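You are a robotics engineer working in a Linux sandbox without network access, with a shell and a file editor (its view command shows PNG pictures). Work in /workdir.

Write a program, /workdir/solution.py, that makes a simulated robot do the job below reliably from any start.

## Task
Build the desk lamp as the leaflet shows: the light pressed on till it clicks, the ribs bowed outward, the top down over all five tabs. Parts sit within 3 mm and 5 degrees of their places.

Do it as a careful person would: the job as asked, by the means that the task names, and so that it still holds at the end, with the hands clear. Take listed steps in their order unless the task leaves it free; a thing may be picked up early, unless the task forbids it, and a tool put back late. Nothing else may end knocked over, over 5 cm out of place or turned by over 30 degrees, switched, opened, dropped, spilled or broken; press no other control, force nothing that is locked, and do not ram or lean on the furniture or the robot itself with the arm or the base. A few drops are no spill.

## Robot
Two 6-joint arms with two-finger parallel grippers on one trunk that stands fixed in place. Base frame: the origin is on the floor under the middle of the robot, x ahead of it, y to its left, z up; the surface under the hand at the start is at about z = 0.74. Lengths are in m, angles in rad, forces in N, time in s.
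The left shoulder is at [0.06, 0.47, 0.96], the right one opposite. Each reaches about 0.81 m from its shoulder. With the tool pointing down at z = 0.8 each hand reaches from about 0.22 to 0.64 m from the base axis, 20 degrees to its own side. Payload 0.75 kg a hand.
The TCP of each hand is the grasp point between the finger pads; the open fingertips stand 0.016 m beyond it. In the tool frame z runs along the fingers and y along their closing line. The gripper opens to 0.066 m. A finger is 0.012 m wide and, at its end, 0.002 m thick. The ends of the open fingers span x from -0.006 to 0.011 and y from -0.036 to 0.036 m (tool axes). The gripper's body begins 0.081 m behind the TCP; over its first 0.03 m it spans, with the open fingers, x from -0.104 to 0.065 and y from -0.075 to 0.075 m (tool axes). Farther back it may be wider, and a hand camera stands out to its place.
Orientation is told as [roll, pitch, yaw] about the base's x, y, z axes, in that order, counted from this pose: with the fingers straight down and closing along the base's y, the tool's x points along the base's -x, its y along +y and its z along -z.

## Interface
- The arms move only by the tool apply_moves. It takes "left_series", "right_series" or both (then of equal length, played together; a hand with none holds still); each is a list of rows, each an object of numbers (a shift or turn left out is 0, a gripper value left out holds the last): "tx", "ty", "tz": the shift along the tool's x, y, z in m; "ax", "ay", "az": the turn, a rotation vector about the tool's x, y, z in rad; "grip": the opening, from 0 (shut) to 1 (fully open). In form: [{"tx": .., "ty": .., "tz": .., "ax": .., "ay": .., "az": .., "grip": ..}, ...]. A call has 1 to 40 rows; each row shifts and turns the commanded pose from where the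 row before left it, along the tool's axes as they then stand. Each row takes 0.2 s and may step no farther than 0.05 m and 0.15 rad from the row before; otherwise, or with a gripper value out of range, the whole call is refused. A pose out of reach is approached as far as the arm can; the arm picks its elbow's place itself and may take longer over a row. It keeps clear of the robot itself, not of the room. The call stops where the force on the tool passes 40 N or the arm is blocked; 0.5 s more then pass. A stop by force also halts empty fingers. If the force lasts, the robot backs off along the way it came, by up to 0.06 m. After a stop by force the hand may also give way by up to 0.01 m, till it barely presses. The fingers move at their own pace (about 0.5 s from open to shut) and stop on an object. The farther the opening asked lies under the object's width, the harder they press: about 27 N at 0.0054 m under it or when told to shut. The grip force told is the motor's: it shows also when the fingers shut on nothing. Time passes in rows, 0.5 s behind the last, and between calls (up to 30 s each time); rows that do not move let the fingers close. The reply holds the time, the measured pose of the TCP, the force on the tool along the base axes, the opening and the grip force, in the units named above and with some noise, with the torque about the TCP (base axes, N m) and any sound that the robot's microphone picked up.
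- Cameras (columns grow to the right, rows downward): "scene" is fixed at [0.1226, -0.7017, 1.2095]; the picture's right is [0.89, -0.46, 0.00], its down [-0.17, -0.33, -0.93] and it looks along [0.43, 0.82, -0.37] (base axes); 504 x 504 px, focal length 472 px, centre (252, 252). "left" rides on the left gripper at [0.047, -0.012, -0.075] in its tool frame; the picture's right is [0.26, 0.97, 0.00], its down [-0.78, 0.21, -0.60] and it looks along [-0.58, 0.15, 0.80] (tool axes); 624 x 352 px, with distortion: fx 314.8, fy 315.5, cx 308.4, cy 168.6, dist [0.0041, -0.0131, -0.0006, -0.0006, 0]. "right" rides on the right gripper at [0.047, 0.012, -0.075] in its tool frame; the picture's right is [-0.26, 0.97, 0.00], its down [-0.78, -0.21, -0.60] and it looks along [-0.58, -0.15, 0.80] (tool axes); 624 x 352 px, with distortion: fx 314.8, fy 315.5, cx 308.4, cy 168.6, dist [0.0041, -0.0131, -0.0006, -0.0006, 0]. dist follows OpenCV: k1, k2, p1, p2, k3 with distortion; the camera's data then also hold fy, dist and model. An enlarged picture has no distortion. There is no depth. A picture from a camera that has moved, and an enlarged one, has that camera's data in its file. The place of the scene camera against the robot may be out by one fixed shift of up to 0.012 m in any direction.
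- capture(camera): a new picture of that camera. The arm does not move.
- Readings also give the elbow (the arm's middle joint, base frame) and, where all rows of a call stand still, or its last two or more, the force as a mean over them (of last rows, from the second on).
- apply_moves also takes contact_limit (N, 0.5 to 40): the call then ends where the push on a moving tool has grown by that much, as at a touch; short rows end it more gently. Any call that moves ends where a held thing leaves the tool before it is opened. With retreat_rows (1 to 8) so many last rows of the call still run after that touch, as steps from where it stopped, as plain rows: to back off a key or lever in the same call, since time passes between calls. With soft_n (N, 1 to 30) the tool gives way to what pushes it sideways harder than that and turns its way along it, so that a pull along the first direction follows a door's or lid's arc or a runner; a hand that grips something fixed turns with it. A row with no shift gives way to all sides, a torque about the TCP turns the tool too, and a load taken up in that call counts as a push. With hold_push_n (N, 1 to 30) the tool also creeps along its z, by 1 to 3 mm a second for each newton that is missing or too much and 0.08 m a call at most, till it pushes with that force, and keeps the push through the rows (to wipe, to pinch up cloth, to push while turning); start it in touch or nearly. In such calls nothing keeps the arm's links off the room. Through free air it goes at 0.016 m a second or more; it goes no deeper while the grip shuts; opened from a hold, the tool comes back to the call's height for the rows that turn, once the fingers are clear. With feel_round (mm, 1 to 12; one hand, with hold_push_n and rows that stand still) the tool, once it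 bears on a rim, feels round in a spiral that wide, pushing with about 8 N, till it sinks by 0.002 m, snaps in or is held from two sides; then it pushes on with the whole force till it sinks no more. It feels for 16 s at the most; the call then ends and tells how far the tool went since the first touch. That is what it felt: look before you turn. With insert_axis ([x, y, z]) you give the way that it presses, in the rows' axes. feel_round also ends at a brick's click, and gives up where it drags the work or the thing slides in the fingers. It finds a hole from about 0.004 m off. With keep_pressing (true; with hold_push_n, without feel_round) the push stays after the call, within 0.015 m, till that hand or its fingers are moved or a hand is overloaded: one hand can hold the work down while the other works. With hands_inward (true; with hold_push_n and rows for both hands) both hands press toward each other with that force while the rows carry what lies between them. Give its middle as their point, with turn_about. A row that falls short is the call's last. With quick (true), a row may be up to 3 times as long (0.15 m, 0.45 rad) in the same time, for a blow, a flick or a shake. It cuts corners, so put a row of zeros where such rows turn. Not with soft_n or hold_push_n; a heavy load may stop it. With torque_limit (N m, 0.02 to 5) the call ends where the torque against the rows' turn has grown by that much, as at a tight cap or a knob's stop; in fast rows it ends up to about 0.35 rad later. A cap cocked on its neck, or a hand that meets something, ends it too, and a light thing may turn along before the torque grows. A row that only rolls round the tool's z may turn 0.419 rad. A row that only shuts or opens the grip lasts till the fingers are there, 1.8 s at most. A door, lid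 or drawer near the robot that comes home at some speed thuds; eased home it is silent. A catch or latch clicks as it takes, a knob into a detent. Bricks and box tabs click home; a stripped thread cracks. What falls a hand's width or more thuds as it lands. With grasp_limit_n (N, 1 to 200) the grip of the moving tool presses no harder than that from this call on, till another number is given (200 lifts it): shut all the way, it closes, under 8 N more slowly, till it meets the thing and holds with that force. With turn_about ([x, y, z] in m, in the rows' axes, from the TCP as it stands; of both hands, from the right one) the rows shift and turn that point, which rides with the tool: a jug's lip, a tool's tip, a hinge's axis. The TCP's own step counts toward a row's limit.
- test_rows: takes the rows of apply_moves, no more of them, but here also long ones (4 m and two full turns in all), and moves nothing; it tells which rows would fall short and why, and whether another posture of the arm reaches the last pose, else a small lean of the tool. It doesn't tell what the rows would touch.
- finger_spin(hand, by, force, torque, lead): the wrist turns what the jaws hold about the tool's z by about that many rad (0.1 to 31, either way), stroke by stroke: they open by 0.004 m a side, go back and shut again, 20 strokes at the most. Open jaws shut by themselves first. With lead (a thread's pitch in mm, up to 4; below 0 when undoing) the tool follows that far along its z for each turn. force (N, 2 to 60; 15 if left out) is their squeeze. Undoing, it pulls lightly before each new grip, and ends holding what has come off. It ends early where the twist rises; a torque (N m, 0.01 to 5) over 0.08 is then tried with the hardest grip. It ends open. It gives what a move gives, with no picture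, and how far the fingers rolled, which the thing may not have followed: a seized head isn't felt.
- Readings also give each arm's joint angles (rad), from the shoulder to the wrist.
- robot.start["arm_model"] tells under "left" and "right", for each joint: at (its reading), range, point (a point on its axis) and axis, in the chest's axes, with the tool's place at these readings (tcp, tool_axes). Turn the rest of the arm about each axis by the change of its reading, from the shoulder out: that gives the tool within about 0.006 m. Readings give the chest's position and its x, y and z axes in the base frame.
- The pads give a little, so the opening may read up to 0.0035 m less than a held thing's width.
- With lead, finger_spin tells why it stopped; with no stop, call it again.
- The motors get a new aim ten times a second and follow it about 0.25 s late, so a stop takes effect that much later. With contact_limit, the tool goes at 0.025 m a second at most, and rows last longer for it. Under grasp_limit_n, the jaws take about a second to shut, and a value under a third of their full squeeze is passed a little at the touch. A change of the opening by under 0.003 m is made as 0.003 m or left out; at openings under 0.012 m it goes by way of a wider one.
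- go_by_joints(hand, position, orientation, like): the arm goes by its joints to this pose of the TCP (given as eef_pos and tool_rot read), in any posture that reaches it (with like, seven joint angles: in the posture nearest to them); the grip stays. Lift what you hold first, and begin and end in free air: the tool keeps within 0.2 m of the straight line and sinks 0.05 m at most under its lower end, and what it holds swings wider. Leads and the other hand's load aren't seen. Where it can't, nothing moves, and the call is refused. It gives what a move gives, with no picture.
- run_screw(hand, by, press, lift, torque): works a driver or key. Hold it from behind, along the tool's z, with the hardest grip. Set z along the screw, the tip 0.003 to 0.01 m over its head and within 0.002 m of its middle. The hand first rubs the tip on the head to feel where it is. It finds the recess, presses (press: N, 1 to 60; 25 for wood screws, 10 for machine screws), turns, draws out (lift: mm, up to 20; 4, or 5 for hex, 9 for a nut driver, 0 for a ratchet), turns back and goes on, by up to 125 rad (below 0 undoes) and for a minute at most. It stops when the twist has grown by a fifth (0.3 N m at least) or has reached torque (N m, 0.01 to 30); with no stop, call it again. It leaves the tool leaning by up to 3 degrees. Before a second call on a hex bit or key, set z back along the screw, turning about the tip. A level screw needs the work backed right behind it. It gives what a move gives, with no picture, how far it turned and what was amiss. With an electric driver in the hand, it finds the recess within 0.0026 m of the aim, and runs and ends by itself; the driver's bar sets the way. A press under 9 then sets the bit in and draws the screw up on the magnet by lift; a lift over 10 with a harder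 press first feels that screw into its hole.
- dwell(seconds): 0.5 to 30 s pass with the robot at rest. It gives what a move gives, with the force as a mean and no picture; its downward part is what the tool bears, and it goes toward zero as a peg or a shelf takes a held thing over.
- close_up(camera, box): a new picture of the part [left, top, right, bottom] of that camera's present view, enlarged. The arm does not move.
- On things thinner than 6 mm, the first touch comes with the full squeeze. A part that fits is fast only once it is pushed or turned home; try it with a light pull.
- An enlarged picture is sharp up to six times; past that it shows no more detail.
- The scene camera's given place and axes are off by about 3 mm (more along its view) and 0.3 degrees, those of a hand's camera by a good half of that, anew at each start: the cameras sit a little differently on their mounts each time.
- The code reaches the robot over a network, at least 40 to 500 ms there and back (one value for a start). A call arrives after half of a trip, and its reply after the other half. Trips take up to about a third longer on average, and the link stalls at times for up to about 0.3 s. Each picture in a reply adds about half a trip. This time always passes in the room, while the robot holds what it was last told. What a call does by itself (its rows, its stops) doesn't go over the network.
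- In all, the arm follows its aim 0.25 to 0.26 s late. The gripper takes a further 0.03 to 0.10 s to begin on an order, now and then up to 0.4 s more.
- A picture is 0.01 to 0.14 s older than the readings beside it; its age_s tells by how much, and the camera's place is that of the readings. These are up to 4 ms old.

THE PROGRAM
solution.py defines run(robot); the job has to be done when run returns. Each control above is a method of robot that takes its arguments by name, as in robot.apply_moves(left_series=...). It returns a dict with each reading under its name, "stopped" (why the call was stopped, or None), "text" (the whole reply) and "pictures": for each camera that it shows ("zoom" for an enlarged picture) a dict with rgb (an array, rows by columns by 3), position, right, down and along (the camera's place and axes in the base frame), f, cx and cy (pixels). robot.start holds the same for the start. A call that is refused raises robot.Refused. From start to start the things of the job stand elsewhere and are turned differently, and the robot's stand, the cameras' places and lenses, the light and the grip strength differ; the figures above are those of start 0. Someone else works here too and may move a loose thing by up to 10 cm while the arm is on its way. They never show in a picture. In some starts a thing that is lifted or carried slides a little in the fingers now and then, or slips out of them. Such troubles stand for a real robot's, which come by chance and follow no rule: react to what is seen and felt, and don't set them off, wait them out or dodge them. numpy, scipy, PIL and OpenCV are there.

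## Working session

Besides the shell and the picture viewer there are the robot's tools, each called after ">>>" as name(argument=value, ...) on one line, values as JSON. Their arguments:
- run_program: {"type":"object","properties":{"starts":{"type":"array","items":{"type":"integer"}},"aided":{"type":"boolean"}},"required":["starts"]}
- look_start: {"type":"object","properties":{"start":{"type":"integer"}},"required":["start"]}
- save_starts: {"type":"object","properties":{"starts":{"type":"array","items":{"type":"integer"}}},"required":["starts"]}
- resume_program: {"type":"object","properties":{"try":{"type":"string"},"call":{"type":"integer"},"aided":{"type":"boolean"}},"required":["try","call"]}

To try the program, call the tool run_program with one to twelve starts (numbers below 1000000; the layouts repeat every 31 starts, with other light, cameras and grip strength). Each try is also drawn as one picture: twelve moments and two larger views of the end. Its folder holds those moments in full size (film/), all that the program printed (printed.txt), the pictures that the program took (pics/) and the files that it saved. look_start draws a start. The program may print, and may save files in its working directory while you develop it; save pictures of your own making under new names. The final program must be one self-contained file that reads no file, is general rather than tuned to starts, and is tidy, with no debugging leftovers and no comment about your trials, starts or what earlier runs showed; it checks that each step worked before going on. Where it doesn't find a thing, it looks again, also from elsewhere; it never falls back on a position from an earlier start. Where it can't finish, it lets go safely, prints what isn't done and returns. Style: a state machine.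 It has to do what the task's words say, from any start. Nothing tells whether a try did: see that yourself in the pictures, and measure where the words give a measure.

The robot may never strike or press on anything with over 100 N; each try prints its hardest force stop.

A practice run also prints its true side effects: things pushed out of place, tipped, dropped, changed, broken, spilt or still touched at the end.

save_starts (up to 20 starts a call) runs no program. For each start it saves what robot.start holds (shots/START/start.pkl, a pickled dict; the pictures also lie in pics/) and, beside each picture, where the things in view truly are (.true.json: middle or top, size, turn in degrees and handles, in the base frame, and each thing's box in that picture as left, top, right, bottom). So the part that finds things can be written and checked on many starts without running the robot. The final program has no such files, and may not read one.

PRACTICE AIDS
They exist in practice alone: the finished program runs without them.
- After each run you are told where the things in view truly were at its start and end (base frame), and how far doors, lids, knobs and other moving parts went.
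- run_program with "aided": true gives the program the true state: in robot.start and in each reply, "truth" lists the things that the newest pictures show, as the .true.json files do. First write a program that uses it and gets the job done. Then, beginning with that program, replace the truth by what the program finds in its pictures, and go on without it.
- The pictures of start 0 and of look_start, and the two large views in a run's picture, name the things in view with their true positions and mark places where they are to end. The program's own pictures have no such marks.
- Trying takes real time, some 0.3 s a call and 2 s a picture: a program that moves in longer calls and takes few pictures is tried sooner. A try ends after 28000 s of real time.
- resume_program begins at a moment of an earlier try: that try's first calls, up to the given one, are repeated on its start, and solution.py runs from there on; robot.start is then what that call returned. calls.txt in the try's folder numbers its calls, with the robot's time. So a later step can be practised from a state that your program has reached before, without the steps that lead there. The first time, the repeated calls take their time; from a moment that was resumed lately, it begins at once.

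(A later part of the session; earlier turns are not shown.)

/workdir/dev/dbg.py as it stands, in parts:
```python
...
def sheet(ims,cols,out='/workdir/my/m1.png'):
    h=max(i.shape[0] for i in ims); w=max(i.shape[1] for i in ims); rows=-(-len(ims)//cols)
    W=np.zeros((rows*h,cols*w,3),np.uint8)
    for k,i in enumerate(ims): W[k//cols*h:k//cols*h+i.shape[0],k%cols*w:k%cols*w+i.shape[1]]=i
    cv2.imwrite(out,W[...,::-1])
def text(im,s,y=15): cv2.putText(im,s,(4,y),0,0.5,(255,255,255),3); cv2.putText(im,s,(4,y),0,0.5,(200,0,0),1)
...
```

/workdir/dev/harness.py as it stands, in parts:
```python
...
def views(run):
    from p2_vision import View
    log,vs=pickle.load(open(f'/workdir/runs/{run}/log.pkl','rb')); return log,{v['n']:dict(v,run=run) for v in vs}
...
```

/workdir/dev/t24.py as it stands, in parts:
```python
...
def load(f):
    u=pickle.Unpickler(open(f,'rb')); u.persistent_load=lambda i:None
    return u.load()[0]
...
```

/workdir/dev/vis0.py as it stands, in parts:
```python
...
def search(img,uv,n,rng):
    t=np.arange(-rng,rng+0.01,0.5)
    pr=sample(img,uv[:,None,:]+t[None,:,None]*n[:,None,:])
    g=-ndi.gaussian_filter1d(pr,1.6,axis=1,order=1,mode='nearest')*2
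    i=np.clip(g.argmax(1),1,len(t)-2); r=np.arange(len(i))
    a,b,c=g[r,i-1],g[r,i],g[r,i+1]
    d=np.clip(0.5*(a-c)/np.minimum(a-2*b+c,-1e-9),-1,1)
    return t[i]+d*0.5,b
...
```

View /workdir/my/m1.png

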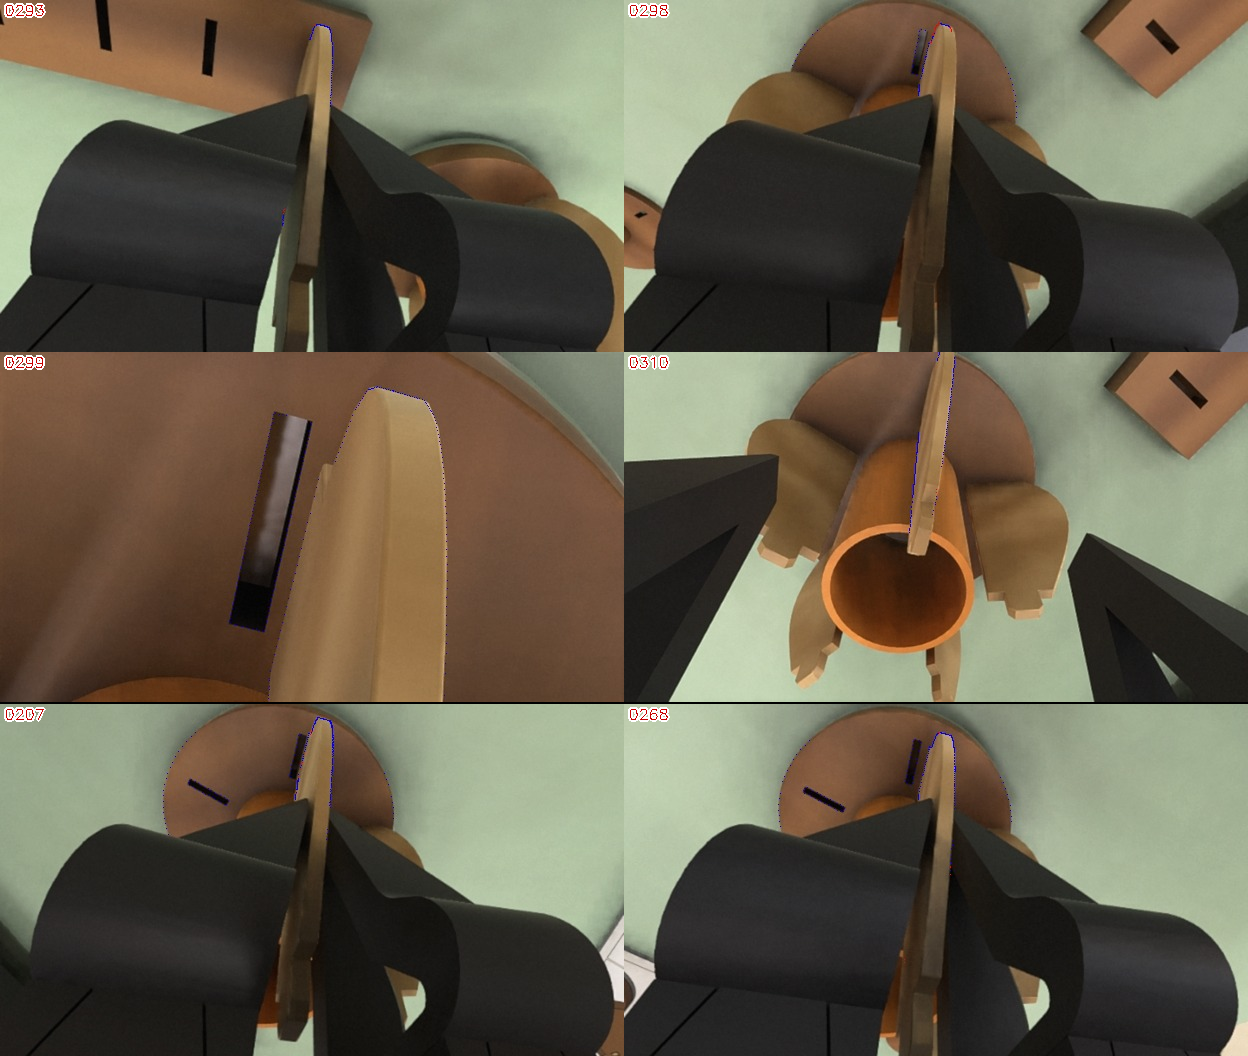

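```bash
cd /workdir/dev; python3 - <<'E'
import harness,numpy as np,glob,re,cv2,dbg
np.set_printoptions(suppress=True,precision=3,linewidth=200)
for run,n in (('049_start61',138),('049_start37',166),('049_start40',77),('048_start51',118)):
    log,vs=harness.views(run)
    for e in log:
        if n-2<=e[0]<=n+1 and 'time_s' in e[3]:
            r=e[3]; print(run,e[0],e[1],r['time_s'],r.get('left_eef_pos'),r.get('left_grip_width'),r.get('left_gripper_force'),r.get('stopped'))
            if e[0]==n: print('    ',np.cumsum([[x['tx'],x['ty'],x['tz']] for x in e[2]['left_series']],axis=0)[:24,2])
rows=[]
for f in sorted(glob.glob('/workdir/runs/04[789]_start*/notes.txt')):
    for l in open(f):
        m=re.search(r'^(\d+)\|\d+\s+held coarse (\S+) (\S+) \d+ \[(\S+) (\S+) (\S+) (\S+) (\S+)',l)
        if m: rows.append((float(m[2]),f.split('/')[3],int(m[1]),float(m[3]),float(m[6]),float(m[8])))
rows.sort(); print(len(rows))
for r in rows[:16]: print(r)
print([r for r in rows if abs(r[4])>2.5])
ims=[]
for r in rows[:12]+[r for r in rows[12:] if abs(r[4])>2.5][:12]:
    a=np.load(f'/workdir/runs/{r[1]}/ov/{r[2]:04d}.npy').astype(np.float32)[150:352,255:355]
    a=np.clip((np.log(a+4)-np.log(14))/(np.log(150)-np.log(14)),0,1)*255
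    a=cv2.resize(a.astype(np.uint8),None,fx=2,fy=2,interpolation=cv2.INTER_CUBIC); dbg.text(a,'%s %d %.2f'%(r[1][9:],r[2],r[0])); dbg.text(a,'z %.1f'%r[4],32); ims.append(a)
dbg.sheet(ims,8)
E
```

```text
049_start61 136 apply_moves 210.6 [0.5521, 0.1906, 0.8488] 0.0554 9.4 None
049_start61 138 apply_moves 214.0 [0.4885, 0.2517, 0.908] 0.0247 0.1 stopped in row 9 (left hand): the held thing left the tool; the commanded pose is now the measured one
     [-0.023 -0.046 -0.062 -0.059 -0.064 -0.064 -0.065 -0.065 -0.065 -0.066 -0.066 -0.067 -0.067 -0.068 -0.068 -0.068 -0.066]
049_start61 139 apply_moves 215.0 [0.4886, 0.2522, 0.908] 0.0008 0.0 None
049_start37 164 apply_moves 267.4 [0.3863, 0.2782, 0.8467] 0.0554 9.8 None
049_start37 166 apply_moves 269.4 [0.386, 0.2775, 0.9122] 0.0438 0.1 stopped in row 5 (left hand): the held thing left the tool; the commanded pose is now the measured one
     [-0.018 -0.038 -0.058 -0.071 -0.078 -0.069 -0.07  -0.071 -0.072 -0.073 -0.074 -0.066 -0.065 -0.064 -0.064 -0.072]
049_start37 167 apply_moves 270.5 [0.3855, 0.2777, 0.9123] 0.0278 0.0 None
049_start40 75 apply_moves 128.3 [0.5936, 0.0524, 0.7854] 0.0154 32.6 None
049_start40 77 apply_moves 132.3 [0.5404, 0.1607, 0.7845] 0.0 24.8 stopped in row 12 (left hand): the held thing left the tool; the commanded pose is now the measured one
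     [-0.008 -0.015 -0.023 -0.03  -0.037 -0.044 -0.051 -0.058 -0.065 -0.072 -0.08  -0.087 -0.094 -0.101 -0.108 -0.116 -0.123 -0.13  -0.137 -0.145 -0.152 -0.159 -0.166 -0.174]
049_start40 78 apply_moves 133.5 [0.5403, 0.1606, 0.7846] 0.0 25.4 None
048_start51 116 apply_moves 183.6 [0.6214, 0.1085, 0.7863] 0.0155 27.3 None
048_start51 118 apply_moves 189.2 [0.4786, 0.3076, 0.7851] 0.0 21.5 stopped in row 23 (left hand): the held thing left the tool; the commanded pose is now the measured one
     [-0.008 -0.013 -0.019 -0.025 -0.031 -0.037 -0.043 -0.048 -0.054 -0.06  -0.066 -0.071 -0.077 -0.083 -0.089 -0.094 -0.1   -0.106 -0.112 -0.117 -0.121 -0.123 -0.123 -0.119]
048_start51 119 apply_moves 190.2 [0.4786, 0.3076, 0.7851] 0.0 21.4 None
292
(0.059, '048_start50', 259, 0.732, -0.01, -0.24)
(0.064, '049_start32', 279, 0.612, -1.1, -25.0)
(0.071, '049_start60', 261, 0.908, 0.09, -0.62)
(0.075, '049_start60', 254, 0.914, 0.5, -2.7)
(0.076, '049_start60', 269, 0.951, -0.47, 1.13)
(0.08, '049_start37', 293, 0.443, 1.4, -12.3)
(0.082, '048_start33', 232, 0.588, 2.1, -12.1)
(0.086, '048_start50', 289, 0.477, -8.7, 23.6)
(0.087, '048_start50', 215, 0.83, -0.2, 0.1)
(0.091, '049_start37', 309, 0.801, 0.4, -1.9)
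(0.091, '049_start37', 316, 0.806, 0.2, -2.3)
(0.095, '048_start57', 258, 0.778, 1.8, -10.9)
(0.097, '049_start42', 298, 0.348, -12.4, 53.4)
(0.098, '049_start58', 297, 0.868, 0.8, -3.6)
(0.108, '049_start59', 263, 0.945, -0.3, 1.6)
(0.109, '049_start40', 275, 0.842, 1.4, -14.2)
[(0.086, '048_start50', 289, 0.477, -8.7, 23.6), (0.097, '049_start42', 298, 0.348, -12.4, 53.4), (0.128, '049_start60', 247, 0.853, -4.8, -48.1), (0.129, '048_start55', 379, 0.853, -2.8, -35.5), (0.138, '048_start34', 295, 0.881, -2.7, -21.5), (0.154, '048_start35', 339, 0.911, -4.7, -22.5), (0.154, '048_start55', 279, 0.848, -3.7, -26.7), (0.161, '049_start41', 251, 0.858, 9.7, -0.1), (0.17, '048_start34', 353, 0.821, -3.8, -34.8), (0.188, '049_start36', 227, 0.869, -4.3, -30.8), (0.195, '049_start60', 384, 0.835, -4.1, -23.5), (0.202, '048_start50', 374, 0.823, -3.8, -0.1), (0.203, '048_start50', 284, 0.755, 9.6, 0.1), (0.206, '049_start42', 207, 0.802, -5.0, -25.8), (0.21, '049_start36', 267, 0.787, -4.8, -32.2), (0.221, '049_start32', 368, 0.615, -3.6, -25.1), (0.252, '048_start31', 351, 0.793, -4.8, -26.2), (0.285, '048_start53', 299, 0.647, -3.8, -28.7), (0.286, '049_start41', 256, 0.345, -6.5, 38.7), (0.301, '048_start52', 340, 0.655, -2.8, -11.4), (0.326, '049_start37', 262, 0.673, -3.7, -28.2), (0.338, '048_start56', 202, 0.629, -4.4, -19.9), (0.339, '048_start56', 232, 0.072, 4.5, 50.8), (0.377, '048_start53', 352, 0.855, 2.9, 0.1), (0.389, '049_start42', 177, 0.401, -4.8, -25.2), (0.393, '048_start33', 313, 0.759, 6.7, 0.0), (0.403, '048_start56', 315, 0.642, -6.1, -44.9), (0.412, '049_start60', 309, 0.963, -4.6, -22.8), (0.417, '048_start33', 284, 0.914, 2.7, 0.1), (0.423, '048_start53', 357, 0.83, -3.0, -11.9), (0.426, '048_start54', 376, 0.838, 6.4, 0.0), (0.453, '047_start7', 311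, 0.797, 4.6, 0.1), (0.459, '048_start34', 222, 0.388, -5.4, -35.2), (0.471, '048_start55', 248, 0.869, -3.9, -29.3), (0.472, '048_start52', 335, 0.733, 7.2, 0.0), (0.486, '048_start57', 350, 0.785, 8.1, 0.1), (0.505, '048_start53', 262, 0.495, -3.8, -20.4), (0.511, '048_start50', 220, 0.168, 6.8, -102.0), (0.535, '048_start50', 320, 0.503, 5.9, -8.6)]
```

View /workdir/my/m1.png

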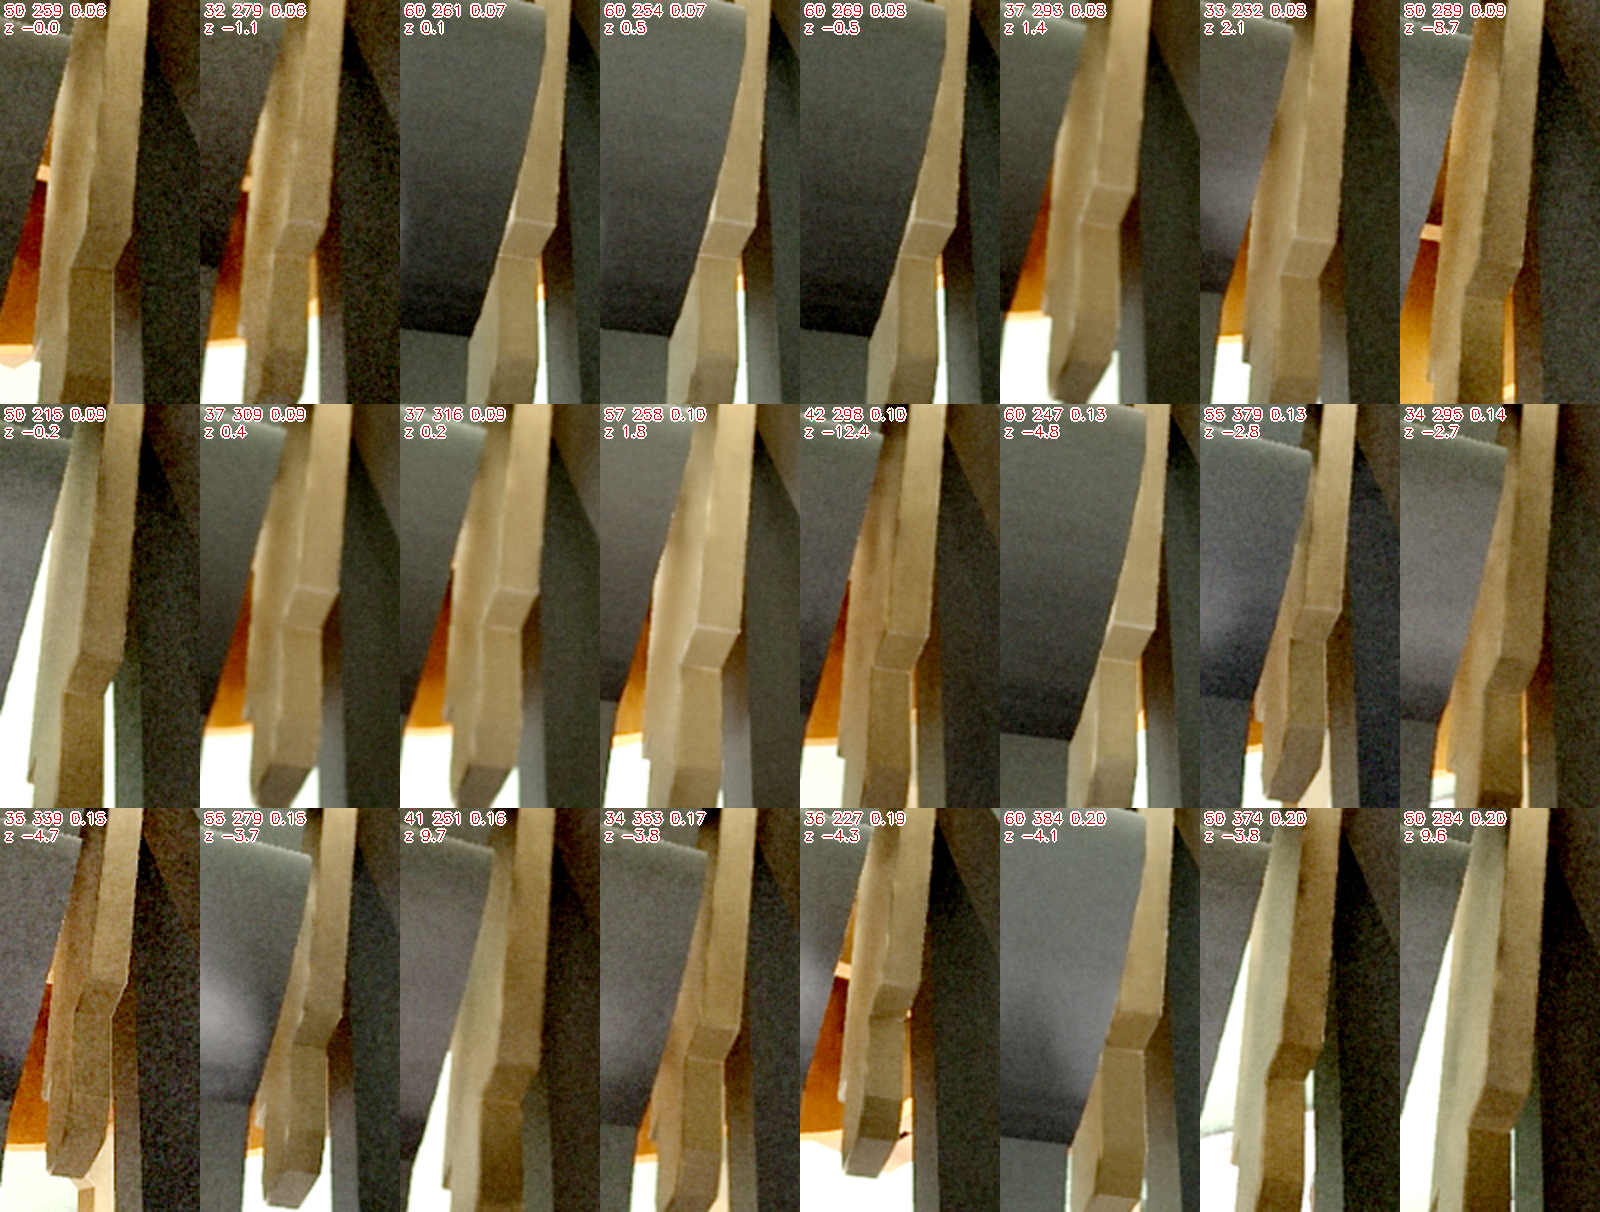

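```bash
cd /workdir/dev; wc -l p*.py; cat p1_core.py
```

```text
  199 p1_core.py
  397 p2_vision.py
  287 p3_arm.py
  188 p4_plan.py
  674 p5_job.py
 1745 total
from itertools import chain, product

import cv2
import numpy as np
from scipy import ndimage
from scipy.optimize import least_squares
from scipy.spatial.transform import Rotation

MM = 0.001
DEG = np.pi / 180
UP = np.array([0.0, 0.0, 1.0])
DOWNWARD = np.diag([-1.0, 1.0, -1.0])
TABLE = 0.74


class Trouble(Exception):
    """A step did not work out; the state machine decides whether to try it again."""


# ---------------------------------------------------------------- poses

def rot(vector):
    return cv2.Rodrigues(np.asarray(vector, float))[0]


def rot_x(a):
    c, s = np.cos(a), np.sin(a)
    return np.array([[1, 0, 0], [0, c, -s], [0, s, c]])


def rot_y(a):
    c, s = np.cos(a), np.sin(a)
    return np.array([[c, 0, s], [0, 1, 0], [-s, 0, c]])


def rot_z(a):
    c, s = np.cos(a), np.sin(a)
    return np.array([[c, -s, 0], [s, c, 0], [0, 0, 1]])


def rotvec(R):
    axis = np.array([R[2, 1] - R[1, 2], R[0, 2] - R[2, 0], R[1, 0] - R[0, 1]]) / 2
    cosine, sine = (np.trace(R) - 1) / 2, np.sqrt(axis @ axis)
    if cosine < -0.9:
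        return Rotation.from_matrix(R).as_rotvec()
    return axis * (np.arctan2(sine, cosine) / sine if sine > 1e-9 else 1.0)


def pose(R=None, p=(0, 0, 0)):
    T = np.eye(4)
    if R is not None:
        T[:3, :3] = R
    T[:3, 3] = p
    return T


def flat_pose(x, y, z, yaw=0.0):
    return pose(rot_z(yaw), (x, y, z))


def inverse(T):
    return pose(T[:3, :3].T, -T[:3, :3].T @ T[:3, 3])


def carry(T, points):
    return np.asarray(points, float) @ T[:3, :3].T + T[:3, 3]


def motion(x):
    """The pose for a shift x[:3] and a rotation vector x[3:]."""
    return pose(rot(x[3:]), x[:3])


def difference(A, B):
    """Shift and rotation vector that lead from A to B, in A's axes."""
    D = inverse(A) @ B
    return np.r_[D[:3, 3], rotvec(D[:3, :3])]


def shifted(T, by):
    return pose(T[:3, :3], T[:3, 3] + by)


def yaw_of(T):
    return np.arctan2(T[1, 0], T[0, 0])


def tilt_of(T):
    return np.arccos(np.clip(abs(T[2, 2]), 0, 1))


def wrap(angle, period=2 * np.pi):
    return (angle + period / 2) % period - period / 2


def norm(v):
    return np.linalg.norm(v, axis=-1)


def unit(v):
    return v / np.maximum(norm(v), 1e-12)[..., None]


def tool_axes(yaw, lean=0.0):
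    """Fingers down with the camera looking along yaw; lean swings the fingers that way too."""
    return rot_z(yaw) @ rot_y(-lean) @ DOWNWARD


def between(A, B, step=0.02, turn=0.1):
    """Evenly spaced poses from A (left out) to B."""
    v, d = rotvec(A[:3, :3].T @ B[:3, :3]), B[:3, 3] - A[:3, 3]
    n = max(1, int(np.ceil(max(norm(d) / step, norm(v) / turn))))
    return [pose(A[:3, :3] @ rot(v * k / n), A[:3, 3] + d * k / n) for k in range(1, n + 1)]


def camera_pose(data):
    u, _, v = np.linalg.svd(np.c_[data["right"], data["down"], data["along"]])
    return pose(u @ v, data["position"])


# ---------------------------------------------------------------- arm geometry

SHOULDER = {"left": np.array([0.06, 0.47, 0.96]), "right": np.array([0.06, -0.47, 0.96])}
JOINT_SIGNS = {"left": np.array([-1, 1, 1, -1, 1, -1]), "right": np.ones(6)}
UPPER_ARM = np.array([0.06, 0.0, 0.3])
FOREARM, HAND = 0.3, 0.2
WRIST_REACH = 0.595
JOINT_LOW = np.array([-3.0, -1.75, 0.1, -2.97, -1.75, -2.97])
JOINT_HIGH = np.array([3.0, 1.18, 3.0, 2.97, 2.14, 2.97])
HAND_CORNERS = np.array([(x, side * y, z) for x, y, z in ((65, 30, -80), (30, 76, -95), (-36, 76, -95), (-118, 22, -118))
                         for side in (-1, 1)]) * MM
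BODY_FRONT, BODY_TOP = 0.185, 0.87      # the robot's own frame, behind the table


def forward(shoulder, q):
    upper = rot_z(q[0]) @ rot_y(q[1])
    fore = upper @ rot_y(q[2])
    hand = fore @ rot_z(q[3]) @ rot_y(q[4]) @ rot_z(q[5])
    return pose(hand, shoulder + upper @ UPPER_ARM + fore[:, 2] * FOREARM + hand[:, 2] * HAND)


def backward(shoulder, T, near=None):
    """Joint angles for a tool pose, elbow up; a wrist beyond reach gives the stretched arm.
    The wrist is bent downward, or else the way that comes nearer to the given angles."""
    w = T[:3, 3] - T[:3, 2] * HAND - shoulder
    length, kink = norm(UPPER_ARM), np.arctan2(UPPER_ARM[0], UPPER_ARM[2])
    bend = np.arccos(np.clip((w @ w - length ** 2 - FOREARM ** 2) / (2 * length * FOREARM), -1, 1))
    rise = np.arctan2(FOREARM * np.sin(bend), length + FOREARM * np.cos(bend))
    q = [np.arctan2(w[1], w[0]), np.arctan2(np.hypot(w[0], w[1]), w[2]) - rise - kink, bend + kink]
    R = (rot_z(q[0]) @ rot_y(q[1] + q[2])).T @ T[:3, :3]
    q = np.array(q + [np.arctan2(R[1, 2], R[0, 2]), np.arccos(np.clip(R[2, 2], -1, 1)), np.arctan2(R[2, 1], -R[2, 0])])
    return flipped(q) if near is not None and np.cos(q[3] - near[3]) < 0 else q


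def jacobian(shoulder, q, point):
    """How a point that rides with the tool shifts and turns for each joint's turn."""
    upper = rot_z(q[0]) @ rot_y(q[1])
    fore = upper @ rot_y(q[2])
    wrist = fore @ rot_z(q[3])
    axes = np.array([UP, upper[:, 1], upper[:, 1], fore[:, 2], wrist[:, 1], (wrist @ rot_y(q[4]))[:, 2]])
    elbow = shoulder + upper @ UPPER_ARM
    places = np.array([shoulder] * 2 + [elbow] + [elbow + fore[:, 2] * FOREARM] * 3)
    return np.c_[np.cross(axes, point - places), axes].T


def flipped(q):
    """The same tool pose with the wrist bent the other way."""
    return np.r_[q[:3], wrap(q[3] + np.pi), -q[4], wrap(q[5] + np.pi)]


def levers(q):
    """How far the weight beyond shoulder, elbow and wrist hangs out, as a measure of their load."""
    upper = UPPER_ARM[0] * np.cos(q[1]) + UPPER_ARM[2] * np.sin(q[1])
    fore = FOREARM * np.sin(q[1] + q[2])
    hand = 0.4 * HAND * (np.sin(q[1] + q[2]) * np.cos(q[4]) + np.cos(q[1] + q[2]) * np.sin(q[4]) * np.cos(q[3]))
    return np.array([0.0, upper + 0.7 * (fore + hand), fore + hand, 0.0, hand, 0.0])


def reaches(side, *poses, spare=0.0, flip=False, bend=0.2):
    """Whether the arm can follow these poses, one close after the other, with its wrist bent one way."""
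    q = None
    for T in poses:
        x, _, z = carry(T, HAND_CORNERS).T
        if ((x < BODY_FRONT + spare) & (z < BODY_TOP)).any():
            return False
        if norm(T[:3, 3] - T[:3, 2] * HAND - SHOULDER[side]) > WRIST_REACH - spare:
            return False
        before, q = q, backward(SHOULDER[side], T, q)
        if before is None and flip:
            q = flipped(q)
        jumps = before is not None and abs(q - before).max() > 1.0
        if jumps or abs(q[4]) < bend or (q < JOINT_LOW).any() or (q > JOINT_HIGH).any():
            return False
    return True


def bearing(side, point):
    """The direction from a shoulder to a point."""
    return np.arctan2(point[1] - SHOULDER[side][1], point[0] - SHOULDER[side][0])
```

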